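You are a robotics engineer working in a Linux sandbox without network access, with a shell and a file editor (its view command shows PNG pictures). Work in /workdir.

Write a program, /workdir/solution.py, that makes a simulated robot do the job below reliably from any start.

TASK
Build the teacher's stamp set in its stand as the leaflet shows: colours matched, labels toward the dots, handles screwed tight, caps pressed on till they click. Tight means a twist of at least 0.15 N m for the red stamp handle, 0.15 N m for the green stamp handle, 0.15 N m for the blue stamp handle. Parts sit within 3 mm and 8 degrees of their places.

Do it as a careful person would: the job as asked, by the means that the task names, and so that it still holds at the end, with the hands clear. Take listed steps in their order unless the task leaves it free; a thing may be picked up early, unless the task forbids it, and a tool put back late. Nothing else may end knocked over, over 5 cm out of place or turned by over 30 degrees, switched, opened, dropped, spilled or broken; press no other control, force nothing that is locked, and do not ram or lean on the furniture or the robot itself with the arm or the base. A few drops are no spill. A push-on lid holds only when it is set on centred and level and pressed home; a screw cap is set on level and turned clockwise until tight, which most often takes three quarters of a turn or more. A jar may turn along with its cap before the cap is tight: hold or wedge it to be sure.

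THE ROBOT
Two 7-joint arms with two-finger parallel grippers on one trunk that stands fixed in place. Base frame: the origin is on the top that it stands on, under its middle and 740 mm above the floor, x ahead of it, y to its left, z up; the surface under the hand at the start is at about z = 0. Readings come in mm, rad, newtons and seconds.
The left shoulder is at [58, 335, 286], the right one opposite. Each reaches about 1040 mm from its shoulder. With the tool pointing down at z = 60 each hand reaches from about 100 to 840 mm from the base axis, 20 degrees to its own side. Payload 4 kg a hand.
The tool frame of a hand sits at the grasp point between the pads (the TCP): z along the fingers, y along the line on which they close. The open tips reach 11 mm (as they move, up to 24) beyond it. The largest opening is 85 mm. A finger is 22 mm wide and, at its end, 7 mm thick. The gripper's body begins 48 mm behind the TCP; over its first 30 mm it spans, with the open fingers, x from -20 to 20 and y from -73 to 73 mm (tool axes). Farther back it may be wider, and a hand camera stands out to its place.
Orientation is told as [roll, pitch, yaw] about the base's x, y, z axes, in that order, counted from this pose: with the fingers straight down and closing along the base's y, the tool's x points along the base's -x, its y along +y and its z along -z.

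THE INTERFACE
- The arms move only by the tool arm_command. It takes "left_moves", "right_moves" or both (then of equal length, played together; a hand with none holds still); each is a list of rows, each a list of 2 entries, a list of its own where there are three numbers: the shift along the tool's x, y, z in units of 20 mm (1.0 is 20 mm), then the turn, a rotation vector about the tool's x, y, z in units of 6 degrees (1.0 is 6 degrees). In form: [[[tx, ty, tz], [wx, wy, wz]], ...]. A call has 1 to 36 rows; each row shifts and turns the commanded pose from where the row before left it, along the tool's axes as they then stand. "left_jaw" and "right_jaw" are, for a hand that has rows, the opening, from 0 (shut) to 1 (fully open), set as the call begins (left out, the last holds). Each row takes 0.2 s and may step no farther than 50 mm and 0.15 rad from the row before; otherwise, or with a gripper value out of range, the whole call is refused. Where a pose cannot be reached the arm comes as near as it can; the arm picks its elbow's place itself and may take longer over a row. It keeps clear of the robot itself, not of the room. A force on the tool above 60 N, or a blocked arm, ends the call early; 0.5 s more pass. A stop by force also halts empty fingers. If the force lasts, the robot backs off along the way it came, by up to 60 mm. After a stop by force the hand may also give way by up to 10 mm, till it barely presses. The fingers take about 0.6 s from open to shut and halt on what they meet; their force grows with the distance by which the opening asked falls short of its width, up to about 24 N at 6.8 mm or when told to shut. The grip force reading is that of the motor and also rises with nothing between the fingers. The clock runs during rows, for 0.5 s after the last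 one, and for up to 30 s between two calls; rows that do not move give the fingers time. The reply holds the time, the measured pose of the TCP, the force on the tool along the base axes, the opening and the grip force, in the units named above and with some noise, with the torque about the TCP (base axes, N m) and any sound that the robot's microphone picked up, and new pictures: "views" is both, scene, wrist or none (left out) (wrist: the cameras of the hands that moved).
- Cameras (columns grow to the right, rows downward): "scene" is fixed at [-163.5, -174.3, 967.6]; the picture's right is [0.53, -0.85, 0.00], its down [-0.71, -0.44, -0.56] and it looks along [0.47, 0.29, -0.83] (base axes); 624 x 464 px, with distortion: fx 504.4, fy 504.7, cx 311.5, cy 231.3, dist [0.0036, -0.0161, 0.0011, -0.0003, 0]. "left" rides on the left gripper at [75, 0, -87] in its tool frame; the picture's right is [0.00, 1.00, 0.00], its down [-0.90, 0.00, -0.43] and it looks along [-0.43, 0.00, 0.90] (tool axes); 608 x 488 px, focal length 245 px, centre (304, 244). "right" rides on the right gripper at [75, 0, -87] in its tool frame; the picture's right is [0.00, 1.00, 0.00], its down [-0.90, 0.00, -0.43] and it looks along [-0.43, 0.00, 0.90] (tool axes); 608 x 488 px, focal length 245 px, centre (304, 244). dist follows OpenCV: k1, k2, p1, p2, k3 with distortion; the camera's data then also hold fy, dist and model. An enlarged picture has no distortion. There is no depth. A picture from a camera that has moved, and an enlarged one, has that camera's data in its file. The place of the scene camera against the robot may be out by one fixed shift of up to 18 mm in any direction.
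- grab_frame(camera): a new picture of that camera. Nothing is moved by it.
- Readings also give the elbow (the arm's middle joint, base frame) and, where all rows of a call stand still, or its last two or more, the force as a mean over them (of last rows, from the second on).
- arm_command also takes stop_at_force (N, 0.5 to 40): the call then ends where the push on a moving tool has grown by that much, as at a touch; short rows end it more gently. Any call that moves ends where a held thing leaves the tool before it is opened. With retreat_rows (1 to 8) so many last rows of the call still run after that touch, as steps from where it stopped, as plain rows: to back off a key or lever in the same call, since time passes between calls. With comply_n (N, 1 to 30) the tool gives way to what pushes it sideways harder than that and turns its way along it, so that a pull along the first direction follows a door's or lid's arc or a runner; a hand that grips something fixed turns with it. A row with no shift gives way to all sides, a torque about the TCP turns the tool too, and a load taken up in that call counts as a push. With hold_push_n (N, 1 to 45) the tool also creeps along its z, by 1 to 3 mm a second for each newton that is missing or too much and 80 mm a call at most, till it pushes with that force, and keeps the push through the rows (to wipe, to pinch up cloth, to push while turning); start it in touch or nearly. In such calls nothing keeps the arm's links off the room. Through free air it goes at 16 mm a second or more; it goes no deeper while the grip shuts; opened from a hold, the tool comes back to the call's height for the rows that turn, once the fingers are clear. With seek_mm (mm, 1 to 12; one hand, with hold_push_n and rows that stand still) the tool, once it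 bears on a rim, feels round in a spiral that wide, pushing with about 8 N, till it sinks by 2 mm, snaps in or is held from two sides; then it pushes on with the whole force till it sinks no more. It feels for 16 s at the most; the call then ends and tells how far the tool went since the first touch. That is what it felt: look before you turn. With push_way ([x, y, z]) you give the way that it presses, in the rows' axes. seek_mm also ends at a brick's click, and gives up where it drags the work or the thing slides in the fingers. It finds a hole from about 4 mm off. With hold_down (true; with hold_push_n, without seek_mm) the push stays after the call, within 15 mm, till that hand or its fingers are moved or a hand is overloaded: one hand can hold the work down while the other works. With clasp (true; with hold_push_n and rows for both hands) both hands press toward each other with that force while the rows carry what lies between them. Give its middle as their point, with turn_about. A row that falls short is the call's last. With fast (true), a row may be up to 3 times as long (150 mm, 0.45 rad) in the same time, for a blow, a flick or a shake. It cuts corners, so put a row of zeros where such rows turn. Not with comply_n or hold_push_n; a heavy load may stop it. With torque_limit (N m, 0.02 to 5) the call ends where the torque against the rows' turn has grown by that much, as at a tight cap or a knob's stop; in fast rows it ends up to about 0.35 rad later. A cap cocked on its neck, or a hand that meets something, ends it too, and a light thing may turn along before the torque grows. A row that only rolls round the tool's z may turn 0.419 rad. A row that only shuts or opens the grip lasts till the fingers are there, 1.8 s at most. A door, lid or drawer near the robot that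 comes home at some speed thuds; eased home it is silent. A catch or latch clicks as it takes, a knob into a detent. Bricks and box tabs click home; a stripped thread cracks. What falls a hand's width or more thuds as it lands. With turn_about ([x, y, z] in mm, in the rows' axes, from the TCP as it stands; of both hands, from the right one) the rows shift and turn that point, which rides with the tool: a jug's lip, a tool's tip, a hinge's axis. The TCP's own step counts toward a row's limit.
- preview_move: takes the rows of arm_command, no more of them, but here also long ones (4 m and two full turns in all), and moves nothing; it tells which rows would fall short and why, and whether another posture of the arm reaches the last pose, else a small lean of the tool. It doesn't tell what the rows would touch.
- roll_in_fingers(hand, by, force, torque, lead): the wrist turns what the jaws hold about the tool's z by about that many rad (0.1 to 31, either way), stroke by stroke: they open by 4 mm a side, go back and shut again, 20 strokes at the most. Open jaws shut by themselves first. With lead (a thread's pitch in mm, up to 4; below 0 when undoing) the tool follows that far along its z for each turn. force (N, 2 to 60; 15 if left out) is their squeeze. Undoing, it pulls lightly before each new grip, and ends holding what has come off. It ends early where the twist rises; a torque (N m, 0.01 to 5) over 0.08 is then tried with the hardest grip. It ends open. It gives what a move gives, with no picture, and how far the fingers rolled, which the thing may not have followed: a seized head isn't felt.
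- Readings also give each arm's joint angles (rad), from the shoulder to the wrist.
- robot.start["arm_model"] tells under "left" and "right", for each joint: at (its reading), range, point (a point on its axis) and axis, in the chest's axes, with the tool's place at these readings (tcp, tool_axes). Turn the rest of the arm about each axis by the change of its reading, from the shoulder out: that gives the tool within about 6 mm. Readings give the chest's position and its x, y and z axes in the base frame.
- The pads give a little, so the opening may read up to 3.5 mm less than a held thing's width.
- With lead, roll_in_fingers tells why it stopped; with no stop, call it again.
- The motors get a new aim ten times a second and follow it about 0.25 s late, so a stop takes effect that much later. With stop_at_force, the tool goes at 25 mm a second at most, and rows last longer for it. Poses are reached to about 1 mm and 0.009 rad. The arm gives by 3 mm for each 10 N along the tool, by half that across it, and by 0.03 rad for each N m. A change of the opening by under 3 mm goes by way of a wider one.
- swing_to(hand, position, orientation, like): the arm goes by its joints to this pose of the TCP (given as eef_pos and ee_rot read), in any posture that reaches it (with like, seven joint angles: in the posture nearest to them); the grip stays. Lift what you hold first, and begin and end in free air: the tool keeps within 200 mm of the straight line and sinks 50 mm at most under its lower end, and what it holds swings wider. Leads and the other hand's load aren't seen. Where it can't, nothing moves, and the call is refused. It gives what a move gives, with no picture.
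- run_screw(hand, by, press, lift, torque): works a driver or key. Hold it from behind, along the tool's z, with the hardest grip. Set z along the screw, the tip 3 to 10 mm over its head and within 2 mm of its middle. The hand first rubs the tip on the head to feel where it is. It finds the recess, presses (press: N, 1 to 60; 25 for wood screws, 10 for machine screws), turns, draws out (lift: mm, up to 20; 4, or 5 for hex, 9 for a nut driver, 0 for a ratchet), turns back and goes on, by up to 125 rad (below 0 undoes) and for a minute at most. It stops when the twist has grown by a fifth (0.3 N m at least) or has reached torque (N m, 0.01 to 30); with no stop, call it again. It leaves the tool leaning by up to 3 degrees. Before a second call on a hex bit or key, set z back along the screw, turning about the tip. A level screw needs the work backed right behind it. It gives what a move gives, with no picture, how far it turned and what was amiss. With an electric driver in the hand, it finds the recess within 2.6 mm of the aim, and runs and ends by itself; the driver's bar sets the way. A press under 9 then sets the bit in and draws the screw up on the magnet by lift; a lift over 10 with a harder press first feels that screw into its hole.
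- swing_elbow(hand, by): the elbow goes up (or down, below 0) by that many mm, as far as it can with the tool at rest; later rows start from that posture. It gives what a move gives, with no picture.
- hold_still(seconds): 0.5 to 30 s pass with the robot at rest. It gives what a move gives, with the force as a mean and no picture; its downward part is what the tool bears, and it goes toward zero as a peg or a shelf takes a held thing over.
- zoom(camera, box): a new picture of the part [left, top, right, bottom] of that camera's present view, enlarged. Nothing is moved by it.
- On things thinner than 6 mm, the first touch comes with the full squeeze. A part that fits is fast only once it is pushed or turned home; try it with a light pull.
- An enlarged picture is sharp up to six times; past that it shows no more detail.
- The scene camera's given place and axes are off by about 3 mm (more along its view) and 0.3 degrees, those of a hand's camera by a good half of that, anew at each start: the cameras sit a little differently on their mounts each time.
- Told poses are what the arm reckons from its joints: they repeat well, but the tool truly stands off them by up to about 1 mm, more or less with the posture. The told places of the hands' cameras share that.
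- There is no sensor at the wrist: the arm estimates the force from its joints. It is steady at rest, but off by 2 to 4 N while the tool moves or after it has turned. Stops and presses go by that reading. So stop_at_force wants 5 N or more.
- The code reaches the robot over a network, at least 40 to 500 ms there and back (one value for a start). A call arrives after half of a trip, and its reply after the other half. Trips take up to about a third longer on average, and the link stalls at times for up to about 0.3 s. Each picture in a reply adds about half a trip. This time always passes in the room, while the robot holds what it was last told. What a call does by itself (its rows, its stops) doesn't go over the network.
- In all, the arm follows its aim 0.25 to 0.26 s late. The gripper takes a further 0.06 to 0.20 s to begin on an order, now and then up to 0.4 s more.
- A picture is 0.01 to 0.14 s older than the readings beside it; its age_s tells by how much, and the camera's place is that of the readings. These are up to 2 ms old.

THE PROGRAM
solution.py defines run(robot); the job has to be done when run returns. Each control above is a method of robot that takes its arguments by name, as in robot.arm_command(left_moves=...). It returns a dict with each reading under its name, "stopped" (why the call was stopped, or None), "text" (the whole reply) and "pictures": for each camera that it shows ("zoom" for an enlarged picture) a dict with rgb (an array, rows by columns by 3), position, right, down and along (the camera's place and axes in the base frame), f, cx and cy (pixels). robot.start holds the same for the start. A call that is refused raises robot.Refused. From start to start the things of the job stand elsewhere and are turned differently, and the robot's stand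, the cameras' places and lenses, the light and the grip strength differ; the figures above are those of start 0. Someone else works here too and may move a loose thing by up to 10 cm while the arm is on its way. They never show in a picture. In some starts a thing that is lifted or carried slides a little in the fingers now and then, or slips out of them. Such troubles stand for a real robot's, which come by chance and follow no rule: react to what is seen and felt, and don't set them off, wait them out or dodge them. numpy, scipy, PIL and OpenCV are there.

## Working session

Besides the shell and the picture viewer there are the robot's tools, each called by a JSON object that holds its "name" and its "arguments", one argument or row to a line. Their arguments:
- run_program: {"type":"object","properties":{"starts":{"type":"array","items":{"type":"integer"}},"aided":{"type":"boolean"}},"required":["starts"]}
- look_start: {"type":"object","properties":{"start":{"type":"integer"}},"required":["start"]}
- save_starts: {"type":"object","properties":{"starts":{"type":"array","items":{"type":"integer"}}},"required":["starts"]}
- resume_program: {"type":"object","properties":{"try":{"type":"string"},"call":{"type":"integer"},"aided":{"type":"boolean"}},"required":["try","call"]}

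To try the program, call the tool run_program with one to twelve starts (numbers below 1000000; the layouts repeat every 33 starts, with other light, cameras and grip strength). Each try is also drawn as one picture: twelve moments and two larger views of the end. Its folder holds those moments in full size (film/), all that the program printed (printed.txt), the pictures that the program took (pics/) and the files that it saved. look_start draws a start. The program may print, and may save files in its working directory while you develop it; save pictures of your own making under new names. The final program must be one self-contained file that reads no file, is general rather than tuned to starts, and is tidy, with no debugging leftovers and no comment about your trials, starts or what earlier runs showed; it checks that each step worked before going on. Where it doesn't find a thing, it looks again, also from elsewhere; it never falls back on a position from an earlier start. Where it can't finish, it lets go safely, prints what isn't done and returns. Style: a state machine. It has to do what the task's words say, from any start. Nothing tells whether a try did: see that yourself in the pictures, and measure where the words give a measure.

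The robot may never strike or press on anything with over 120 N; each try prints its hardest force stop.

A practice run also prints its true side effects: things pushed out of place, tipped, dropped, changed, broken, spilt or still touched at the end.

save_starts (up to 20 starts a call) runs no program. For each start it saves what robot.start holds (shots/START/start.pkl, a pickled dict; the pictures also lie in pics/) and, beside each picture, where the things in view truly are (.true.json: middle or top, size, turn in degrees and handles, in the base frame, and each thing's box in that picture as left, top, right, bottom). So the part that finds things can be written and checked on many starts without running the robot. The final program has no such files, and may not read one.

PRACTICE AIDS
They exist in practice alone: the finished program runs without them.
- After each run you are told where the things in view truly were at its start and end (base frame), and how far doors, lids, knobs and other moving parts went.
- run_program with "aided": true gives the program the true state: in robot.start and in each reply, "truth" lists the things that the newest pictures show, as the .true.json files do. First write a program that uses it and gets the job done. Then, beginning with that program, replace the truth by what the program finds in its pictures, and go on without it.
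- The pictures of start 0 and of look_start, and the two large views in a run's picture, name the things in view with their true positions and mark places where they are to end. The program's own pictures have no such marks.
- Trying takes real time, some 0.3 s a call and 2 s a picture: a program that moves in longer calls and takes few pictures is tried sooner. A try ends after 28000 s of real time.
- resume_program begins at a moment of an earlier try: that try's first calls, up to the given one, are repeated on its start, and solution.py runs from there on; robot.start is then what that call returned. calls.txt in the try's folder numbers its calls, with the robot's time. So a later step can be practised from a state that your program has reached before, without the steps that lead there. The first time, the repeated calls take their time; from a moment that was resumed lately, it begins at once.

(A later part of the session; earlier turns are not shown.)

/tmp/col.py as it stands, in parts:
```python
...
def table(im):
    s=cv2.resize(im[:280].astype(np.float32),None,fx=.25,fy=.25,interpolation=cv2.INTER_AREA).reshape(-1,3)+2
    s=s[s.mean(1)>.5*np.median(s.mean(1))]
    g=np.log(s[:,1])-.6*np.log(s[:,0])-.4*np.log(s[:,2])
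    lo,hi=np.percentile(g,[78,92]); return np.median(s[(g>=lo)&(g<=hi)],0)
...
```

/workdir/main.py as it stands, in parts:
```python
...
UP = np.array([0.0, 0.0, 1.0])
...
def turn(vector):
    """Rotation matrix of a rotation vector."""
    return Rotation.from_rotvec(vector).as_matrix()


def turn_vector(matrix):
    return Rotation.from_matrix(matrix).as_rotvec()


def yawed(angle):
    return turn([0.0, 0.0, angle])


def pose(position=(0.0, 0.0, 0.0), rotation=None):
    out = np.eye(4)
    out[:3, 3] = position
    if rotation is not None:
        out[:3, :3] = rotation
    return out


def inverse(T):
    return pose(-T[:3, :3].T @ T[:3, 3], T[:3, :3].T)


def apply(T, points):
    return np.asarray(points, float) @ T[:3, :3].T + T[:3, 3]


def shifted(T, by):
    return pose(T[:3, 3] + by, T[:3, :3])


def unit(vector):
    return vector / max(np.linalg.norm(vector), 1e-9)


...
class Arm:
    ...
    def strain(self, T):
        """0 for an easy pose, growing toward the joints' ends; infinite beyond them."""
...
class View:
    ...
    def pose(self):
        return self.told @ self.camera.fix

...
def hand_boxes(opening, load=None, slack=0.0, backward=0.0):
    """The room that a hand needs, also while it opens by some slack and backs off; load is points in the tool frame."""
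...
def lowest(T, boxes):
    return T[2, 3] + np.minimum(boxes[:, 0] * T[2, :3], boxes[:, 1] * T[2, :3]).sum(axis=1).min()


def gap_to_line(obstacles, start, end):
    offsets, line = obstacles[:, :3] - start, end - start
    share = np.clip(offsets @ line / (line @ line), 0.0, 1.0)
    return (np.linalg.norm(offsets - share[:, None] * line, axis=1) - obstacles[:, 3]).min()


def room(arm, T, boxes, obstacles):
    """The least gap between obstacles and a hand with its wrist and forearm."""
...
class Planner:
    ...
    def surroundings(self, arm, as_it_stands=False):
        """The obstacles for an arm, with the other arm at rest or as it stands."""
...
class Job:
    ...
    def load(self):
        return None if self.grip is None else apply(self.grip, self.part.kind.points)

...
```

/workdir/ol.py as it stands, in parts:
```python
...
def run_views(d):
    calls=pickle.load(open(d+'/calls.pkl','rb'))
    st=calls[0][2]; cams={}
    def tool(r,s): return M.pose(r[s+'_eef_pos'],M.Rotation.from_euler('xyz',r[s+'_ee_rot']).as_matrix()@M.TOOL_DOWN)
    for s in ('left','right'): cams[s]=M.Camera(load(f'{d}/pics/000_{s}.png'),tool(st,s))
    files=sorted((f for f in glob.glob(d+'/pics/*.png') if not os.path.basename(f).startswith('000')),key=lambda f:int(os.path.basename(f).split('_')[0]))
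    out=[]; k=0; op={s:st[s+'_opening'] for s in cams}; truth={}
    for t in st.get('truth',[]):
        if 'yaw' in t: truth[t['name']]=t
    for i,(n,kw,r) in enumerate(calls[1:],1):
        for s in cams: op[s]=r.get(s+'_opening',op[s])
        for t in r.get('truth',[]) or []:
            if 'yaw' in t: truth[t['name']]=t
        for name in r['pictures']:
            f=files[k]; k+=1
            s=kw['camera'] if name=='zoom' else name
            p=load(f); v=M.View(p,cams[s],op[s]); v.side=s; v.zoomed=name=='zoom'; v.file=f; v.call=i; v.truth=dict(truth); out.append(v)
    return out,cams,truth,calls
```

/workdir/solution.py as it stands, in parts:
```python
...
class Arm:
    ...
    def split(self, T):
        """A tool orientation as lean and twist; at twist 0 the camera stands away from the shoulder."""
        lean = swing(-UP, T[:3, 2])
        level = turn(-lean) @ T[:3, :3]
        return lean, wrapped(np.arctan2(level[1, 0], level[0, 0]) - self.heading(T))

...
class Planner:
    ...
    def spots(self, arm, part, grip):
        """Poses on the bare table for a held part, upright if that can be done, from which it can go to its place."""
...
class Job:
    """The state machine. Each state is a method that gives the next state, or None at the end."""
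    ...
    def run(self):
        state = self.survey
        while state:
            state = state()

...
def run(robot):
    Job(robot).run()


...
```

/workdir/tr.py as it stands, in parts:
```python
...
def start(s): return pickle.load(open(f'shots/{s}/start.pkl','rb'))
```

```bash
cd /workdir && awk '/FIND red mount/{f=1} f' runs/011_start20/log.txt | cut -c1-250 | grep -v "route left\|route right" | awk '{k=$3" "$4" "$5" "$6" "$7" "$8" "$9; if(k!=p) print; p=k}' | head -60
```

```text
[401 691s] FIND red mount right cpu 99 real 948
[401 691s]    best_hint [  59. -420.   11.] [1875.  509.] None v0
[409 709s]    identify red mount (55.2,-421.2,-0.4 y136.1 t1.8) q 0.81 ERR [-0.1  0.7 -0.9] true y-43.0 t0
[409 709s]    settled (55.0,-421.1,-0.6 y136.9 t0.0) ERR [-0.   0.9 -1.1] true y-43.0 t0
[409 709s] READ_LABEL red mount right cpu 112 real 975
[412 718s]    retrace (55.2,-420.4,-1.4 y137.0 t0.0) moved [-0.5 -0.2  1. ] 0.1d q 0.99 ERR [ 0.2  1.6 -1.9] true y-43.0 t0
[412 718s]    label_side 1.0
[412 718s] PICK red mount right cpu 113 real 982
[415 722s]    retrace (56.3,-421.2,-0.1 y-43.0 t0.0) moved [-1.  -1.   0.3] 0.1d q 1.00 ERR [ 1.3  0.8 -0.6] true y-43.0 t0
[417 726s]    move r stop=7.0 at [  47.3 -431.2   25.5] off [ 0.1 -0.4  0.6] w 66.0 F [0.4, -0.4, 1.3]  
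[418 728s]    move r open=0.0 at [  47.1 -431.4   25.6] w 52.0 F [0.5, -0.6, 1.3]  
[419 730s] CHECK_GRIP red mount right cpu 113 real 995
[420 730s]    trace_held (34.3,-445.1,91.4 y-43.1 t0.3) moved [ 0.  -0.9  0.8] 0.3d q 0.96 ERR [ 0.3 -0.1  0.9] true y-43.0 t0
[420 730s] SET_DOWN red mount right cpu 113 real 998
[423 735s]    trace_held (54.7,-421.1,92.3 y-43.2 t0.1) moved [ 0. -0.  0.] 0.0d q 0.97 ERR [0.7 0.9 0.8] true y-43.0 t0
[425 738s]    move r stop=7.0 at [  45.2 -430.7   31.7] off [ 0.2 -0.2  0.4] w 52.0 F [1.2, -1.6, 3.7] foot [  55.2 -421.4    5.8]  
[426 740s]    move r X stop=7.0 at [  45.1 -431.1   25.7] off [ 0.3 -0.8 10.4] w 52.0 F [0.8, 1.5, -1.0] foot [ 5.520e+01 -4.217e+02 -1.000e-01] the force on the tool changed by as much as was as 
[428 744s] FIND red mount right cpu 116 real 1014
[428 744s]    best_hint [  55. -422.    9.] [] mount v0
[435 755s]    identify red mount (53.4,-421.5,-0.2 y136.9 t1.1) q 0.89 ERR [-0.6  0.7 -0.7] true y-43.0 t0
[435 755s]    settled (53.4,-421.3,-0.4 y137.0 t0.0) ERR [-0.6  0.7 -0.9] true y-43.0 t0
[435 755s] READ_LABEL red mount right cpu 126 real 1036
[438 764s]    retrace (53.5,-420.2,-1.7 y136.9 t0.0) moved [-0.6 -0.   1.5] 0.1d q 0.99 ERR [-0.5  1.8 -2.2] true y-43.0 t0
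[438 764s]    label_side 1.0
[438 764s] PICK red mount right cpu 126 real 1045
[441 767s]    retrace (54.8,-421.1,-0.1 y-43.1 t0.0) moved [-1.  -0.9  0.5] 0.1d q 1.00 ERR [ 0.8  0.9 -0.6] true y-43.0 t0
[443 772s]    move r stop=7.0 at [  46.  -429.5   24.6] off [ 0.2  1.3 -0.4] w 66.0 F [-0.9, -0.1, -1.0]  
[444 774s]    move r open=0.0 at [  45.6 -430.    24.7] w 52.0 F [-0.6, -0.3, -0.5]  
[445 776s] CHECK_GRIP red mount right cpu 126 real 1058
[446 776s]    trace_held (33.0,-444.6,92.0 y-43.0 t0.3) moved [-0.  -0.9 -0.5] 0.6d q 0.96 ERR [1.  0.4 0.5] true y-43.0 t0
[446 776s] SET_DOWN red mount right cpu 127 real 1060
[449 780s]    trace_held (52.6,-420.8,91.4 y-43.1 t0.2) moved [ 0. -0. -0.] 0.1d q 0.96 ERR [0.7 0.2 0.9] true y-43.0 t0
[451 784s]    move r stop=7.0 at [  43.7 -429.4   30.5] off [-0.5  0.6 -0.1] w 52.0 F [0.4, 4.1, 1.1] foot [  52.9 -420.8    5.4]  
[452 786s]    move r X stop=7.0 at [  44.2 -430.6   24.8] off [-0.4 -0.  10.2] w 52.0 F [-0.1, -1.2, 0.6] foot [ 5.350e+01 -4.219e+02 -2.000e-01] the force on the tool changed by as much as was as 
[454 790s] FIND red mount right cpu 129 real 1080
[454 790s]    best_hint [  54. -422.    9.] [] mount v0
[461 801s]    identify red mount (51.8,-421.7,-0.4 y136.5 t0.9) q 0.92 ERR [-0.3  0.4 -0.9] true y-43.0 t0
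[461 801s]    settled (51.7,-421.5,-0.5 y136.8 t0.0) ERR [-0.3  0.5 -1. ] true y-43.0 t0
[461 801s] READ_LABEL red mount right cpu 141 real 1103
[464 810s]    retrace (51.8,-420.4,-1.8 y136.9 t0.0) moved [-0.6 -0.1  1.5] 0.0d q 1.00 ERR [-0.2  1.6 -2.3] true y-43.0 t0
[464 810s]    label_side 1.0
[464 810s] PICK red mount right cpu 141 real 1110
[467 814s]    retrace (53.1,-421.2,-0.4 y-43.1 t0.0) moved [-1.  -0.8  0.7] 0.0d q 1.00 ERR [ 1.1  0.8 -0.9] true y-43.0 t0
[469 818s]    move r stop=7.0 at [  43.9 -430.    25.4] off [-0.2  0.8  0.6] w 66.0 F [-1.9, 1.4, -0.7]  
[470 820s]    move r open=0.0 at [  43.9 -430.2   25.5] w 52.0 F [-1.9, 1.4, -0.6]  
[471 822s] CHECK_GRIP red mount right cpu 142 real 1121
[472 822s]    trace_held (31.5,-444.8,91.6 y-43.0 t0.1) moved [ 0.4 -0.9  0. ] 0.4d q 0.96 ERR [0.5 0.2 0.1] true y-43.0 t0
[472 822s] SET_DOWN red mount right cpu 142 real 1122
[475 828s]    trace_held (50.9,-421.2,91.7 y-43.1 t0.2) moved [ 0. -0. -0.] 0.1d q 0.98 ERR [0.9 0.9 0.2] true y-43.0 t0
[477 831s]    move r stop=7.0 at [  42.2 -430.    31.3] off [-0.1  0.2  0.2] w 52.0 F [1.1, 0.7, 1.3] foot [  51.5 -421.3    5.6]  
[478 833s]    move r X stop=7.0 at [  42.4 -430.6   25.5] off [-0.  -0.2 10.4] w 52.0 F [-1.3, -0.4, 0.4] foot [ 5.180e+01 -4.219e+02 -1.000e-01] the force on the tool changed by as much as was as 
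[480 836s] FIND red mount right cpu 145 real 1140
[480 836s]    best_hint [  52. -422.    9.] [] mount v0
[487 848s]    identify red mount (50.1,-421.5,-0.3 y136.7 t1.2) q 0.87 ERR [ 0.2  0.7 -0.8] true y-43.0 t0
[487 848s]    settled (50.2,-421.3,-0.5 y136.7 t0.0) ERR [ 0.2  0.7 -1. ] true y-43.0 t0
[487 848s] READ_LABEL red mount right cpu 155 real 1162
[490 856s]    retrace (50.1,-420.2,-1.7 y136.7 t0.0) moved [-0.7  0.2  1.5] 0.0d q 0.99 ERR [ 0.1  1.8 -2.2] true y-43.0 t0
[490 856s]    label_side 1.0
[490 856s] PICK red mount right cpu 155 real 1168
[493 860s]    retrace (51.5,-421.1,-0.2 y-43.2 t0.0) moved [-0.9 -0.8  0.5] 0.1d q 1.00 ERR [ 1.5  0.9 -0.7] true y-43.0 t0
```

```bash
cd /workdir && for s in 5 4 9; do echo == $s; grep -E "^\[[0-9]+ [0-9]+s\] [A-Z_]+ " runs/011_start$s/log.txt | awk '{k=$4" "$5; if(k!=p){printf "\n%s %s:", $2,k}; p=k; printf " %s", substr($3,1,5)}'; echo; done
```

```text
== 5

0s] cpu 0: SURVE
67s] left cpu: CALIB
103s] right cpu: NEXT_
103s] blue die: FIND FIND FIND PICK CHECK CARRY SET_I RELEA VERIF NEXT_
170s] green die: FIND PICK FIND PICK CHECK CARRY SET_I RELEA VERIF NEXT_ FIND PICK FIND PICK FIND PICK CHECK CARRY SET_I RELEA VERIF NEXT_
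290s] red die: FIND PICK CHECK SET_D FIND PICK CHECK CARRY SET_I RELEA VERIF NEXT_
381s] blue mount: FIND READ_ PICK CHECK CARRY SET_I RELEA VERIF NEXT_
435s] green mount: FIND READ_ PICK CHECK CARRY SET_I RELEA VERIF NEXT_
486s] red mount: FIND READ_ PICK CHECK CARRY SET_I RELEA VERIF NEXT_
537s] blue handle: FIND PICK CHECK SET_D FIND PICK CHECK SET_D FIND PICK CHECK SET_D FIND PICK CHECK CARRY SET_D FIND PICK CHECK CARRY SET_D FIND PICK CHECK SET_D FIND PICK CHECK SET_D FIND PICK CHECK CARRY SET_I SCREW VERIF NEXT_
915s] green handle: FIND FIND FIND FIND FIND PICK CHECK CARRY SET_I SCREW VERIF NEXT_
1069s] red handle: FIND PICK CHECK SET_D FIND PICK CHECK CARRY SET_I SCREW VERIF NEXT_
1226s] blue cap: FIND PICK CHECK CARRY SET_I PRESS RELEA VERIF NEXT_
1269s] green cap: FIND PICK CHECK CARRY SET_I PRESS RELEA VERIF NEXT_
1313s] red cap: FIND PICK CHECK CARRY SET_I PRESS RELEA VERIF NEXT_
1354s] ink pad: FIND PICK CHECK SET_D FIND PICK CHECK SET_D FIND FIND PICK CHECK SET_D FIND FIND PICK CHECK CARRY SET_I RELEA FINIS
1518s] real 2192: END
== 4

0s] cpu 0: SURVE
84s] left cpu: CALIB
131s] right cpu: NEXT_
131s] blue die: FIND PICK CHECK CARRY SET_I RELEA VERIF NEXT_
209s] green die: FIND PICK CHECK CARRY SET_I RELEA VERIF NEXT_
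264s] red die: FIND PICK CHECK CARRY SET_I RELEA VERIF NEXT_
319s] blue mount: FIND READ_ PICK CHECK CARRY SET_I RELEA VERIF NEXT_
376s] green mount: FIND READ_ PICK CHECK CARRY SET_I RELEA VERIF NEXT_
442s] red mount: FIND READ_ PICK CHECK CARRY SET_I RELEA VERIF NEXT_
505s] blue handle: FIND PICK CHECK CARRY SET_I SCREW VERIF NEXT_
650s] green handle: FIND PICK CHECK CARRY SET_I SCREW VERIF NEXT_
790s] red handle: FIND PICK CHECK SET_D FIND PICK CHECK CARRY SET_I SCREW VERIF NEXT_
988s] blue cap: FIND PICK CHECK CARRY SET_I PRESS RELEA VERIF NEXT_
1046s] green cap: FIND PICK CHECK SET_D FIND PICK CHECK CARRY SET_I PRESS RELEA VERIF NEXT_
1137s] red cap: FIND FIND PICK FIND PICK CHECK CARRY SET_I PRESS RELEA VERIF NEXT_
1242s] ink pad: FIND PICK CHECK CARRY SET_I RELEA VERIF NEXT_ FIND PICK CHECK CARRY SET_I RELEA VERIF NEXT_ FIND PICK CHECK CARRY SET_I RELEA VERIF NEXT_ FIND PICK CHECK CARRY CARRY SET_D FINIS
1513s] real 1906: END
== 9

0s] cpu 0: SURVE
84s] left cpu: CALIB
125s] right cpu: NEXT_
125s] blue die: FIND PICK CHECK SET_D FIND PICK CHECK CARRY SET_I RELEA VERIF NEXT_
216s] green die: FIND PICK CHECK CARRY SET_I RELEA VERIF NEXT_ FIND PICK CHECK CARRY SET_I RELEA VERIF NEXT_
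341s] red die: FIND PICK CHECK CARRY SET_I RELEA VERIF NEXT_ FIND PICK CHECK CARRY SET_I RELEA VERIF NEXT_
469s] blue mount: FIND READ_ PICK CHECK CARRY SET_I RELEA VERIF NEXT_
532s] green mount: FIND READ_ PICK CHECK CARRY SET_I RELEA VERIF NEXT_
595s] red mount: FIND READ_ PICK CHECK CARRY SET_I RELEA VERIF NEXT_
656s] blue handle: FIND PICK CHECK SET_D FIND PICK CHECK CARRY SET_I SCREW VERIF NEXT_
836s] green handle: FIND PICK CHECK SET_D FIND PICK CHECK SET_D FIND PICK CHECK CARRY SET_I SCREW VERIF NEXT_
1059s] red handle: FIND PICK CHECK SET_D FIND PICK CHECK SET_D FIND PICK CHECK SET_D FIND PICK CHECK CARRY SET_I SCREW VERIF NEXT_
1314s] blue cap: FIND PICK CHECK CARRY SET_I PRESS RELEA VERIF NEXT_
1373s] green cap: FIND PICK CHECK CARRY SET_I PRESS RELEA VERIF NEXT_
1416s] red cap: FIND PICK CHECK CARRY SET_I PRESS RELEA VERIF NEXT_
1475s] ink pad: FIND FIND FINIS
1510s] real 2059: END
```

```bash
cd /workdir
python3 - <<'E'
import pickle,numpy as np
calls=pickle.load(open('runs/011_start5/calls.pkl','rb'))
last=None
for i,(n,kw,r) in enumerate(calls):
    for t in r.get('truth') or []:
        if 'leaflet' in t['name'] or 'sheet' in t['name']:
            k=(tuple(t['centre']),t.get('yaw'))
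            if k!=last: print(i,n,t['name'],k,r.get('clock'))
            last=k
E
grep -n "X \|NO goal" runs/011_start5/log.txt | grep -v "stop=7\|seek\|NO goal" | cut -c1-200
```

```text
0 start stamp set leaflet ((469.0, 291.0, 133.0), 0.0) 0.0
566 arm_command stamp set leaflet ((472.0, 299.0, 133.0), -2.0) 804.1
459:[723 1268s]    move l X  at [368.9 -31.3 161. ] off [ -1.   -0.  -10.1] w 36.4 F [1.1, -1.1, -0.8]  
485:[752 1311s]    move l X  at [452.5  54.9 160. ] off [ -0.6   1.1 -11. ] w 35.6 F [0.9, -0.1, -1.7]  
511:[781 1352s]    move l X  at [368.   53.  161.5] off [-1.1  0.3 -8.9] w 35.6 F [-1.2, 0.9, -1.1]  
```

```bash
cd /workdir && python3 - <<'E'
import pickle,numpy as np
calls=pickle.load(open('runs/011_start5/calls.pkl','rb'))
for i,(n,kw,r) in enumerate(calls):
    if 520<i<570:
        lf=[t for t in r.get('truth') or [] if 'leaflet' in t['name']]
        s='left' if 'left_moves' in kw else 'right'
        if n=='arm_command': print(i,s[0],len(kw[s+'_moves']),r[s+'_eef_pos'],r[s+'_ee_rot'],r[s+'_contact_force'],r[s+'_elbow'],(r['stopped'] or '')[:30],[t['centre'] for t in lf])
E
awk -F'[][ ]' '$2>=520 && $2<=570' runs/011_start5/log.txt | grep -v "in_reach\|best_hint" | cut -c1-200
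```

```text
521 r 6 [443.6, -186.5, 51.8] [0.0, 0.365, -2.231] [-1.4, -1.1, 0.8] [301.0, -380.1, 627.0] stopped in row 3 (right hand): [[469.0, 291.0, 133.0]]
522 r 4 [443.5, -186.5, 51.7] [0.0, 0.365, -2.231] [-2.0, -0.6, -0.5] [301.0, -380.1, 627.0]  [[469.0, 291.0, 133.0]]
523 r 4 [433.8, -199.2, 100.1] [-0.003, 0.361, -2.234] [-0.4, -0.6, -1.3] [251.9, -422.1, 649.0]  [[469.0, 291.0, 133.0]]
525 r 5 [393.6, -249.2, 178.6] [0.0, -0.003, -2.255] [0.7, 1.2, -0.4] [182.0, -369.0, 687.0]  [[469.0, 291.0, 133.0]]
527 r 3 [403.6, -182.1, 178.2] [0.0, -0.007, -2.253] [-0.6, 0.2, -0.2] [215.0, -345.0, 677.2]  [[469.0, 291.0, 133.0]]
529 r 3 [456.5, -225.9, 178.6] [-0.002, -0.005, -2.253] [-1.1, 0.7, 0.5] [238.9, -363.9, 665.0]  [[469.0, 291.0, 133.0]]
532 r 20 [395.9, -270.5, 399.8] [0.0, 0.0, 1.738] [-0.3, -0.3, -0.6] [88.1, -336.1, 706.0]  [[469.0, 291.0, 133.0]]
534 l 36 [306.9, -91.5, 182.5] [-0.335, -0.342, 1.437] [-0.1, -3.1, 1.2] [304.1, 105.9, 546.1]  [[469.0, 291.0, 133.0]]
535 l 13 [412.9, -233.8, 97.9] [0.002, -0.673, 0.623] [2.3, -3.4, 0.9] [245.1, -36.0, 381.0]  []
537 l 3 [416.1, -231.9, 63.8] [-0.004, -0.67, 0.627] [1.4, -3.6, 2.1] [255.0, -35.3, 363.0]  []
538 l 2 [438.3, -215.4, 28.6] [-0.004, -0.67, 0.627] [-1.6, -0.7, -1.0] [278.0, -24.1, 352.8]  []
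539 l 4 [437.8, -215.6, 29.1] [-0.004, -0.67, 0.627] [-1.7, -0.8, -1.3] [278.0, -24.1, 352.8]  []
540 l 5 [415.5, -232.6, 122.8] [-0.004, -0.672, 0.627] [-1.5, 0.4, -2.1] [246.9, -31.0, 392.9]  []
543 l 19 [239.2, -194.5, 134.2] [-0.002, 0.737, 0.876] [1.1, 0.4, -1.5] [469.1, 265.0, 359.1]  []
545 l 2 [239.6, -195.0, 77.4] [-0.003, 0.737, 0.873] [1.3, 1.6, -3.1] [473.1, 261.9, 329.1]  []
546 l 1 [239.5, -194.8, 53.8] [-0.002, 0.738, 0.876] [-0.9, -1.9, -0.8] [474.8, 261.0, 310.9]  []
547 l 6 [239.3, -194.2, 47.4] [-0.002, 0.736, 0.874] [1.1, 0.9, 2.2] [475.0, 260.9, 308.9] stopped in row 5 (left hand):  []
548 l 4 [239.2, -194.2, 47.4] [-0.002, 0.736, 0.874] [1.4, 1.3, 0.6] [475.0, 260.9, 308.9]  []
549 l 5 [258.1, -170.5, 99.4] [-0.003, 0.736, 0.874] [2.0, 0.2, 1.5] [476.0, 292.0, 340.0]  []
551 l 12 [205.2, -120.0, 172.6] [0.003, 0.003, 1.883] [-0.8, 3.2, 0.8] [320.1, 161.0, 570.9]  []
553 l 3 [255.6, -164.1, 170.9] [0.005, 0.002, 1.883] [1.0, 3.2, 0.2] [329.9, 135.8, 544.1]  []
555 l 3 [190.3, -185.5, 172.4] [0.003, 0.003, 1.883] [1.6, 2.4, 1.5] [302.0, 103.4, 545.0]  []
558 l 11 [233.2, -202.2, 98.8] [0.005, 0.005, 0.74] [-0.4, 0.0, 2.8] [355.1, 84.0, 459.0]  []
560 l 3 [233.4, -202.4, 96.8] [0.004, 0.005, 0.74] [-0.4, 0.0, 3.0] [355.1, 84.1, 458.1]  []
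561 l 1 [232.5, -201.6, 51.9] [0.005, 0.003, 0.74] [2.9, 0.6, 0.3] [360.0, 75.9, 438.1]  []
562 l 4 [232.5, -201.5, 51.8] [0.005, 0.003, 0.74] [2.4, 0.8, -0.1] [360.0, 75.9, 438.1]  []
563 l 4 [233.5, -201.9, 127.2] [0.004, 0.003, 0.74] [-0.4, 0.9, -1.7] [348.9, 89.0, 473.0]  []
566 l 14 [367.4, -30.6, 200.4] [0.012, -0.012, 2.223] [1.1, 3.1, -1.3] [352.0, 274.1, 583.9]  [[472.0, 299.0, 133.0]]
569 l 3 [367.7, -29.4, 135.4] [0.01, -0.01, 2.232] [0.8, 5.1, -2.8] [371.9, 263.1, 559.9]  [[472.0, 299.0, 133.0]]
[520 730s]    move r stop=7.0 at [ 442.6 -186.7   52.3] off [-0.8 -0.1  0.1] w 28.8 F [0.0, 0.9, 0.4] foot [ 447.3 -180.     6.1]  
[521 731s]    move r X stop=7.0 at [ 443.6 -186.5   51.8] off [-0.6 -0.  15.6] w 28.8 F [-1.4, -1.1, 0.8] foot [ 448.3 -179.8    5.6] the force on the tool changed by as much as was as 
[523 734s] FIND blue handle right cpu 132 real 1067
[530 739s]    identify blue handle (473.0,-189.9,10.8 y-134.4 t83.2) q 0.86 ERR [-0.9 -1.1 -0.2] true y130.0 t82
[530 739s]    settled (473.0,-189.9,10.8 y-134.4 t83.2) ERR [-0.9 -1.1 -0.2] true y130.0 t82
[530 739s] PICK blue handle right cpu 136 real 1078
[536 758s]    retrace (475.4,-187.8,10.0 y-134.5 t82.5) moved [-2.3  0.   2.4] 1.1d q 0.99 ERR [ 1.7  0.8 -0.6] true y130.0 t82
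[538 762s]    move l stop=7.0 at [ 438.3 -215.4   28.6] off [0.8 0.3 0.5] w 43.3 F [-1.6, -0.7, -1.0]  
[539 764s]    move l open=0.0 at [ 437.8 -215.6   29.1] w 28.8 F [-1.7, -0.8, -1.3]  
[540 765s] CHECK_GRIP blue handle left cpu 136 real 1103
[541 765s]    trace_held (453.2,-206.0,103.8 y-134.5 t80.8) moved [ 1.4 -0.6 -0.1] 2.6d q 0.81 ERR [ 1.3  0.  -0. ] true y130.0 t82
[541 765s] SET_DOWN blue handle left cpu 136 real 1105
[544 771s]    trace_held (231.9,-204.2,86.2 y-120.2 t0.4) moved [ 0.1  0.  -0.2] 0.2d q 0.96 ERR [-0.3 -1.3 -0.8] true y163.0 t2
[546 774s]    move l stop=7.0 at [ 239.5 -194.8   53.8] off [ 0.4 -0.3 -0.3] w 28.8 F [-0.9, -1.9, -0.8] foot [ 232.7 -204.1    5.7]  
[547 775s]    move l X stop=7.0 at [ 239.3 -194.2   47.4] off [0.6 0.  9.3] w 28.8 F [1.1, 0.9, 2.2] foot [ 232.5 -203.4   -0.8] the force on the tool changed by as much as was as 
[549 778s] FIND blue handle left cpu 137 real 1121
[556 786s]    identify blue handle (232.8,-201.9,0.1 y33.5 t0.0) q 0.94 ERR [0.8 0.1 0.1] true y163.0 t0
[556 786s]    identify blue cap (189.4,-116.4,-0.1 y-45.1 t2.0) q 0.95 ERR [ 0.3 -0.2 -0.1] true y-76.0 t0
[556 786s]    identify blue cap (189.4,-116.4,0.1 y109.0 t2.0) q 0.95 ERR [ 0.4 -0.2  0.1] true y-76.0 t0
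[556 786s]    settled (232.8,-201.9,-0.0 y28.3 t0.0) ERR [ 0.8  0.1 -0. ] true y163.0 t0
[556 786s] PICK blue handle left cpu 144 real 1134
[559 793s]    retrace (233.0,-201.8,-0.2 y26.3 t0.0) moved [-0.2 -0.1  0.2] 2.0d q 0.94 ERR [ 1.   0.2 -0.2] true y163.0 t0
[561 797s]    move l stop=7.0 at [ 232.5 -201.6   51.9] off [-0.5  0.2  0.2] w 43.5 F [2.9, 0.6, 0.3]  
[562 799s]    move l open=0.0 at [ 232.5 -201.5   51.8] w 28.8 F [2.4, 0.8, -0.1]  
[563 800s] CHECK_GRIP blue handle left cpu 144 real 1146
[564 800s]    trace_held (233.5,-202.0,74.6 y28.5 t0.8) moved [-0.6 -0.5  1.1] 0.6d q 0.74 ERR [ 0.8  0.2 -0.4] true y163.0 t0
[564 800s] CARRY blue handle left cpu 144 real 1147
[567 804s]    fit_stand (409.2,4.0,-0.1 y1.3 t0.0) q 0.95 ERR [ 0.2 -0.  -0.1] true y1.0 t0
[568 804s]    trace_held (366.8,-30.1,148.0 y113.5 t0.2) moved [ 0.2 -0.  -0.2] 0.2d q 0.73 ERR [-0.1  0.9 -1. ] true y-112.0 t1
[568 804s] SET_IN blue handle left cpu 144 real 1154
[570 807s]    move l stop=7.0 at [367.2 -30.  120.5] off [-0.9 -0.3 -1.1] w 28.8 F [1.3, -1.6, 1.1] togoal [-0.5  1.1] h 67.9  
```

```bash
cd /workdir && python3 - <<'E'
import pickle,numpy as np
calls=pickle.load(open('runs/011_start5/calls.pkl','rb'))
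print(calls[0][2]['arm_model']['left'])
for i in (533,542):
    print(calls[i][0],{k:v for k,v in calls[i][2].items() if k not in('truth',)})
for i in (534,535,540,543,547,551):
    print(i,calls[i][2]['left_joint angles'],calls[i][2]['left_elbow'])
print(calls[543][2]['text'])
E
```

```text
{'at': [0.53739, 0.47106, 0.93131, 1.48423, -0.37926, 1.37567, -2.7262], 'range': [[-3.05433, 3.05433], [-2.19911, 2.19911], [-3.05433, 3.05433], [0.03491, 2.53073], [-3.05433, 3.05433], [-2.04204, 2.04204], [-3.05433, 3.05433]], 'point': [[60.0, 330.0, -128.3], [62.8, 334.6, 0.0], [148.0, 291.2, 187.5], [232.0, 236.7, 372.6], [421.2, 313.6, 330.1], [516.4, 355.3, 309.7], [516.5, 355.4, 142.2]], 'axis': [[0.0, 0.0, -1.0], [0.5119, 0.859, 0.0], [0.3899, -0.2324, 0.8911], [-0.3088, 0.8787, 0.3642], [0.898, 0.3955, -0.1928], [-0.4029, 0.9153, 0.001], [0.0005, 0.0013, -1.0]], 'slides': [False, False, False, False, False, False, False], 'tcp': [516.6, 355.5, 0.2], 'tool_axes': [[-1.0, 0.0008, -0.0005], [0.0008, 1.0, 0.0013], [0.0005, 0.0013, -1.0]]}
preview_move {'stopped': None, 'text': 'every row is in reach', 'every row is in reach': '', 'pictures': {}, 'real': 0.3772399425506592}
preview_move {'stopped': None, 'text': 'every row is in reach', 'every row is in reach': '', 'pictures': {}, 'real': 1.158451795578003}
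534 [0.771, 0.918, -1.082, 1.445, 1.079, 1.676, -0.192] [304.1, 105.9, 546.1]
535 [1.121, 1.354, -0.852, 0.536, 1.403, 1.796, 1.021] [245.1, -36.0, 381.0]
540 [1.112, 1.326, -0.89, 0.534, 1.433, 1.827, 1.042] [246.9, -31.0, 392.9]
543 [0.187, 1.412, -1.585, 1.693, 1.084, 0.892, 0.501] [469.1, 265.0, 359.1]
547 [0.19, 1.531, -1.452, 1.717, 1.204, 0.775, 0.525] [475.0, 260.9, 308.9]
551 [0.607, 0.841, -1.192, 1.602, 0.81, 1.264, -0.682] [320.1, 161.0, 570.9]
clock: 770.9
left_eef_pos: [239.2, -194.5, 134.2]
left_ee_rot: [-0.002, 0.737, 0.876]
left_contact_force: [1.1, 0.4, -1.5]
left_moment: [-0.13, 0.09, -0.24]
left_opening: 28.8
left_grasp_force: 34.5
left_joint angles: [0.187, 1.412, -1.585, 1.693, 1.084, 0.892, 0.501]
left_elbow: [469.1, 265.0, 359.1]
right_eef_pos: [396.3, -270.8, 399.8]
right_ee_rot: [0.0, 0.0, 1.74]
right_contact_force: [-0.9, 0.1, -0.1]
right_moment: [-0.02, -0.05, -0.1]
right_opening: 85.3
right_grasp_force: 0.0
right_joint angles: [-0.028, 0.072, -0.216, 1.489, 0.016, 1.583, -1.59]
right_elbow: [88.8, -336.0, 705.9]
left joints allow a turn about the tool's z of: [2.618, -5.236]
chest position: [0.2, -0.0, 285.8]
chest axes: [[1.0, 0.0, 0.0], [0.0, 1.0, 0.0], [0.0, 0.0, 1.0]]
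```

```bash
cd /workdir && cat > ik.py <<'E'
import pickle,numpy as np
from main import *
class Chain:
    def __init__(s,st,side):
        m=st['arm_model'][side]; ch=pose(st['chest position'],np.array(st['chest axes']).T)
        s.at=np.array(m['at']); s.p=apply(ch,m['point']); s.a=np.array(m['axis'])@ch[:3,:3].T
        s.a/=np.linalg.norm(s.a,axis=1,keepdims=True)
        s.T=ch@pose(m['tcp'],Rotation.from_matrix(np.array(m['tool_axes']).T).as_matrix()); s.range=np.array(m['range'])
    def fk(s,q):
        Rs=Rotation.from_rotvec(s.a*(q-s.at)[:,None]).as_matrix()
        R=np.eye(3); t=np.zeros(3); P=[];A=[]
        for i in range(7):
            P.append(R@s.p[i]+t); A.append(R@s.a[i])
            t=t+R@(s.p[i]-Rs[i]@s.p[i]); R=R@Rs[i]
        T=pose(t,R)@s.T; P=np.array(P);A=np.array(A)
        J=np.vstack([np.cross(A,T[:3,3]-P).T/1000,A.T])
        return T,J,P
def segs(d):
    calls=pickle.load(open(d+'/calls.pkl','rb')); st=calls[0][2]
    ch={s:Chain(st,s) for s in('left','right')}; prev=st; out=[]
    for i,(n,kw,r) in enumerate(calls[1:],1):
        if 'left_joint angles' not in r: continue
        if n=='arm_command' and not r['stopped']:
            s='left' if 'left_moves' in kw else 'right'
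            out.append((d,i,ch[s],s,np.array(prev[s+'_joint angles']),kw[s+'_moves'],np.array(r[s+'_joint angles']),np.array(r[s+'_elbow'])))
        prev=r
    return out
def sim(c,q,rows,W=np.ones(7),pull=None):
    T=c.fk(q)[0]; q=q.copy()
    for sh,rv in rows:
        G=T@pose(np.array(sh)*20,turn(np.radians(np.array(rv)*6)))
        for k in range(2):
            Tn,J,_=c.fk(q)
            e=np.concatenate([(G[:3,3]-Tn[:3,3])/1000,turn_vector(G[:3,:3]@Tn[:3,:3].T)])
            Jp=(J/W).T@np.linalg.inv((J/W)@J.T+1e-6*np.eye(6))
            q=q+Jp@e
            if pull is not None and k==0: q=q+(np.eye(7)-Jp@J)@pull(q,c)
        T=G
    return q
if __name__=='__main__':
    S=sum([segs(f'runs/011_start{s}') for s in (5,1,20)],[])
    big=[x for x in S if len(x[5])>=10]
    print(len(S),len(big))
    E=[]
    for d,i,c,s,q0,rows,q1,el in big:
        q=sim(c,q0,rows); E.append(np.linalg.norm(c.fk(q)[2][3]-c.fk(q1)[2][3]))
    print(np.round(np.percentile(E,[25,50,75,90,100]),1))
    still=[x for x in S if not np.any(x[5])]
    print('still',np.round(np.percentile([np.abs(x[4]-x[6]).max() for x in still],[50,90,100]),4))
E
python3 ik.py
```

```text
1209 235
[  1.3   2.1   4.1  12.1 582.1]
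still [0.002 0.007 0.068]
```

```bash
cd /workdir && cat > /tmp/a.py <<'E'
import sys; sys.path.insert(0,'/workdir')
from ik import *
S=sum([segs(f'runs/011_start{s}') for s in (5,1,20,0,4,9)],[])
def swivel(c,q):
    P=c.fk(q)[2]; sh,el,wr=P[1],P[3],P[5]; l=unit(wr-sh); up=unit(UP-l[2]*l); v=el-sh; v=v-(v@l)*l
    return np.arctan2(v@np.cross(l,up),v@up)
sw=np.array([swivel(x[2],x[6]) for x in S]); print('swivel',np.round(np.percentile(np.abs(sw),[25,50,75,90,97,100]),2))
for d,i,c,s,q0,rows,q1,el in S:
    if len(rows)<8: continue
    q=sim(c,q0,rows); e=np.linalg.norm(c.fk(q)[2][3]-c.fk(q1)[2][3])
    if e>60: print(d[-7:],i,s[0],len(rows),round(e),np.round(q0,1),np.round(q,1),np.round(q1,1))
E
python3 /tmp/a.py | head -30
```

```text
swivel [0.14 0.3  0.56 0.8  0.96 2.16]
_start1 384 l 26 98 [-2.8 -1.  -1.9  1.6 -0.9  1.3 -0.2] [-0.7 -1.1 -1.5  2.1 -0.9  0.9 -0.4] [-0.8 -0.8 -1.8  2.1 -0.7  0.7 -0.7]
start20 575 r 36 120 [-3.1  0.4  1.2  2.3 -1.1  0.8  1.2] [ 0.4  0.9  2.4  1.6 -0.6  2.1  0.1] [ 0.6  0.7  2.2  1.6 -0.5  1.9 -0.2]
start20 576 r 11 128 [ 0.6  0.7  2.2  1.6 -0.5  1.9 -0.2] [ 0.8  0.8  2.2  1.5 -0.7  2.1 -0.5] [ 1.   0.6  2.   1.5 -0.5  1.8 -0.8]
start20 586 l 36 88 [ 0.1  0.1 -0.1  2.1  0.2  1.1 -1.7] [-0.6 -0.3  2.3  2.3  0.4  0.7 -1. ] [-2.7  0.2  0.2  2.3 -0.1  0.7 -0.6]
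start20 623 l 36 65 [-0.4  0.1 -0.6  1.5  0.1  1.6 -1.6] [ 1.1 -1.  -0.8  2.1 -0.8  1.9 -0.5] [ 1.2 -0.9 -0.9  2.1 -0.8  1.8 -0.6]
start20 664 r 16 96 [ 0.7  0.6  2.   1.9 -0.6  1.5 -0. ] [ 0.9  0.8  2.2  1.5 -0.7  2.  -0.5] [ 1.   0.6  2.   1.5 -0.6  1.8 -0.8]
start20 666 l 36 132 [-0.5  0.1 -0.8  1.5  0.1  1.6 -1.7] [-0.3 -0.2 -2.7  2.3 -0.5  0.6 -0.8] [ 0.4 -0.4 -1.7  2.2 -0.9  0.9 -0.4]
start20 768 l 9 88 [ 1.8  0.6 -1.4  2.3  0.7  0.6 -0.4] [ 1.7  0.8 -1.2  1.7  0.8  1.2 -0.1] [ 1.9  0.6 -0.8  1.7  0.5  1.   0.2]
start20 777 r 36 582 [ 1.   0.6  2.   1.5 -0.6  1.8 -0.8] [ 3.5  1.5  2.6  2.3 -1.   2.4  0.5] [ 2.3  0.1 -0.6  2.3 -0.1  0.6 -1.4]
start20 843 r 13 191 [-0.8 -1.1  1.   2.1  1.1  1.7 -1.1] [-1.5 -1.6  1.   2.4  1.4  1.8 -0.9] [-1.1 -1.5  0.8  2.2  1.2  2.  -1.1]
_start0 247 l 30 291 [-1.8  0.2 -1.3  1.5  0.2  1.6 -1.8] [-1.1 -0.7 -2.3  1.6 -0.5  1.1 -1.3] [ 1.1  0.8 -1.   1.6  0.7  1.1 -2.3]
```

```bash
cd /workdir && awk -F'[][ ]' '$2>=420 && $2<=423' runs/011_start20/log.txt | cut -c1-200 | head -12; python3 - <<'E'
import pickle,numpy as np
calls=pickle.load(open('/workdir/runs/011_start20/calls.pkl','rb'))
for i in (402,410,413,417,419,422): 
    if 'right_joint angles' in calls[i][2]: print(i,calls[i][2]['right_joint angles'],calls[i][2]['right_elbow'])
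for t in calls[0][2]['truth']: print(t['name'],t['centre'],t.get('size'))
E
ls runs/011_start20 | head; ls shots/20/pics
```

```text
[420 730s]    trace_held (34.3,-445.1,91.4 y-43.1 t0.3) moved [ 0.  -0.9  0.8] 0.3d q 0.96 ERR [ 0.3 -0.1  0.9] true y-43.0 t0
[420 730s] SET_DOWN red mount right cpu 113 real 998
[423 735s]    trace_held (54.7,-421.1,92.3 y-43.2 t0.1) moved [ 0. -0.  0.] 0.0d q 0.97 ERR [0.7 0.9 0.8] true y-43.0 t0
417 [-1.412, 1.201, 1.056, 2.344, -0.841, 1.276, 0.983] [114.1, -720.9, 433.0]
419 [-1.349, 0.99, 1.258, 2.241, -0.569, 1.468, 0.838] [128.0, -678.9, 512.0]
422 [-1.312, 0.969, 1.286, 2.342, -0.562, 1.408, 0.871] [140.0, -671.0, 519.1]
stamp stand [152.0, -110.0, 15.0] [160.0, 170.0, 30.0]
red stamp die [155.0, -261.0, 21.0] [44.0, 30.0, 41.0]
red stamp mount [55.0, -422.0, 10.0] [52.0, 38.0, 19.0]
green stamp die [223.0, -269.0, 21.0] [44.0, 30.0, 41.0]
green stamp mount [174.0, -402.0, 14.0] [52.0, 38.0, 19.0]
blue stamp die [446.0, -428.0, 21.0] [44.0, 30.0, 41.0]
blue stamp mount [248.0, -423.0, 14.0] [52.0, 38.0, 19.0]
small ink pad [228.0, 252.0, 11.0] [48.0, 48.0, 22.0]
red stamp handle [447.0, 178.0, 26.0] [29.0, 29.0, 52.0]
red picture cap [363.0, 45.0, 6.0] [26.0, 26.0, 12.0]
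green stamp handle [280.0, 52.0, 34.0] [29.0, 29.0, 52.0]
green picture cap [165.0, 178.0, 14.0] [26.0, 26.0, 12.0]
blue stamp handle [284.0, 143.0, 34.0] [29.0, 29.0, 52.0]
blue picture cap [86.0, 19.0, 6.0] [26.0, 26.0, 12.0]
stamp set leaflet [490.0, -140.0, 133.0] [420.0, 193.0, 265.0]
blue printed t-shirt [315.0, -637.0, 37.0] None
calls.pkl
calls.txt
film
film.png
log.txt
pics
printed.txt
solution.py
000_left.json
000_left.png
000_left.true.json
000_right.json
000_right.png
000_right.true.json
000_scene.json
000_scene.png
000_scene.true.json
```

```bash
cd /workdir && cat > replay.py <<'E'
"""replay(run_dir, call) -> (module, job) : replays the run's own solution.py on its recorded replies up to a call"""
import pickle,glob,os,sys,importlib.util,numpy as np,cv2
class Stop(Exception): pass
class Fake:
    class Refused(Exception): pass
    def __init__(s,d,upto):
        s.calls=pickle.load(open(d+'/calls.pkl','rb')); s.i=0; s.upto=upto; s.k=0
        s.files=sorted((f for f in glob.glob(d+'/pics/*.png') if not os.path.basename(f).startswith('000')),key=lambda f:int(os.path.basename(f).split('_')[0]))
        s.start=dict(s.calls[0][2]); s.start['pictures']={k:dict(v,rgb=cv2.imread(f'{d}/pics/000_{k}.png')[...,::-1].copy()) for k,v in s.start['pictures'].items()}
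    def __getattr__(s,name):
        if name.startswith('_'): raise AttributeError(name)
        def g(**kw):
            if s.i>=s.upto: raise Stop()
            n,k,r=s.calls[s.i+1]
            if n!=name:
                if name=='preview_move': raise s.Refused()
                raise RuntimeError(f'diverged at {s.i+1}: {name} vs {n}')
            s.i+=1; r=dict(r); pics={}
            for key,v in r['pictures'].items():
                pics[key]=dict(v,rgb=cv2.imread(s.files[s.k])[...,::-1].copy()); s.k+=1
            r['pictures']=pics; return r
        return g
def replay(d,upto):
    spec=importlib.util.spec_from_file_location('old',d+'/solution.py'); m=importlib.util.module_from_spec(spec); sys.modules['old']=m; spec.loader.exec_module(m)
    job=m.Job(Fake(d,upto))
    try: job.run()
    except Stop: pass
    return m,job
E
cat > /tmp/a.py <<'E'
import sys; sys.path.insert(0,'/workdir')
from replay import *
import time; t=time.time()
m,job=replay('/workdir/runs/011_start20',420); print(time.time()-t)
w=job.world
img=np.zeros(w.table.shape+(3,),np.uint8); img[w.seen]=60; img[w.table]=(120,200,120)
S=4; img=cv2.resize(img,None,fx=S,fy=S,interpolation=cv2.INTER_NEAREST)
def px(p): return (int((p[1]+900)/8*S),int((p[0]+200)/8*S))
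for e in w.edges: cv2.circle(img,px(e),1,(255,255,0) if e[2]<10 else (255,0,0) if e[2]<65 else (255,0,255),-1)
for h in w.hints: cv2.circle(img,px(h.point),int(30/8*S),(0,0,255),1)
for a in job.arms:
    cv2.circle(img,px(a.shoulder),20,(255,255,255),2); cv2.line(img,px(a.shoulder),px(job.planner.rests[a][:3,3]),(255,255,255),2)
cv2.imwrite('/workdir/v/map.png',img[::-1,::-1])
print(len(list(m.itertools.islice(job.planner.spots(job.arm,job.part,job.grip),50))))
E
python3 /tmp/a.py
```

```text
79.49135518074036
0
```

View /workdir/v/map.png

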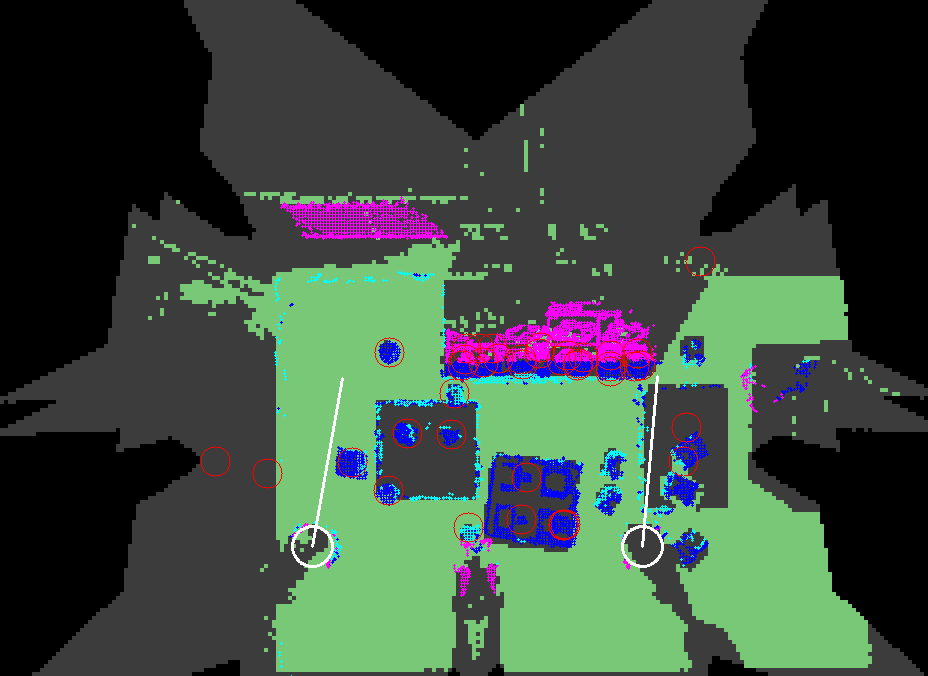

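```bash
cd /workdir && cat >> /tmp/a.py <<'E'
import numpy as np
pl=job.planner; arm=job.arm; grip=job.grip; kind=job.part.kind
boxes=m.hand_boxes(arm.opening, slack=12.0, backward=m.BACK_OFF); obs=pl.surroundings(arm)
spot=np.array([304.,-156,0])
print('line',m.gap_to_line(obs[obs[:,2]>65],spot,spot+300*m.UP))
for yaw in np.arange(12)*np.pi/6:
    T=m.pose(spot,m.yawed(yaw))@m.inverse(grip)
    print(round(yaw,1),arm.strain(T),arm.strain(m.shifted(T,90*m.UP)),m.lowest(T,boxes[6:]),m.room(arm,T,boxes,obs))
E
python3 /tmp/a.py
```

```text
82.83289957046509
0
line 121.83481908766684
0.0 inf 0.9976527512942615 7.419210225953311 19.179756719921702
0.5 0.0 0.0 7.419210225953311 -3.6132450044034385
1.0 0.0 0.0 7.419210225953311 -28.399800047544005
1.6 0.0 0.0 7.419210225953311 -52.3838601880442
2.1 0.0 0.0 7.419210225953311 -30.153612401924615
2.6 0.0 0.0 7.419210225953311 -4.421388985407589
3.1 0.0 0.0 7.419210225953311 11.586617554096117
3.7 0.0 0.0 7.419210225953304 -13.880247536495787
4.2 0.3241360154824886 0.299142395967086 7.419210225953307 -17.57064066768161
4.7 inf inf 7.419210225953311 -14.461547004441087
5.2 inf inf 7.419210225953311 -24.6798785749897
5.8 inf inf 7.419210225953311 3.25537868090845
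```

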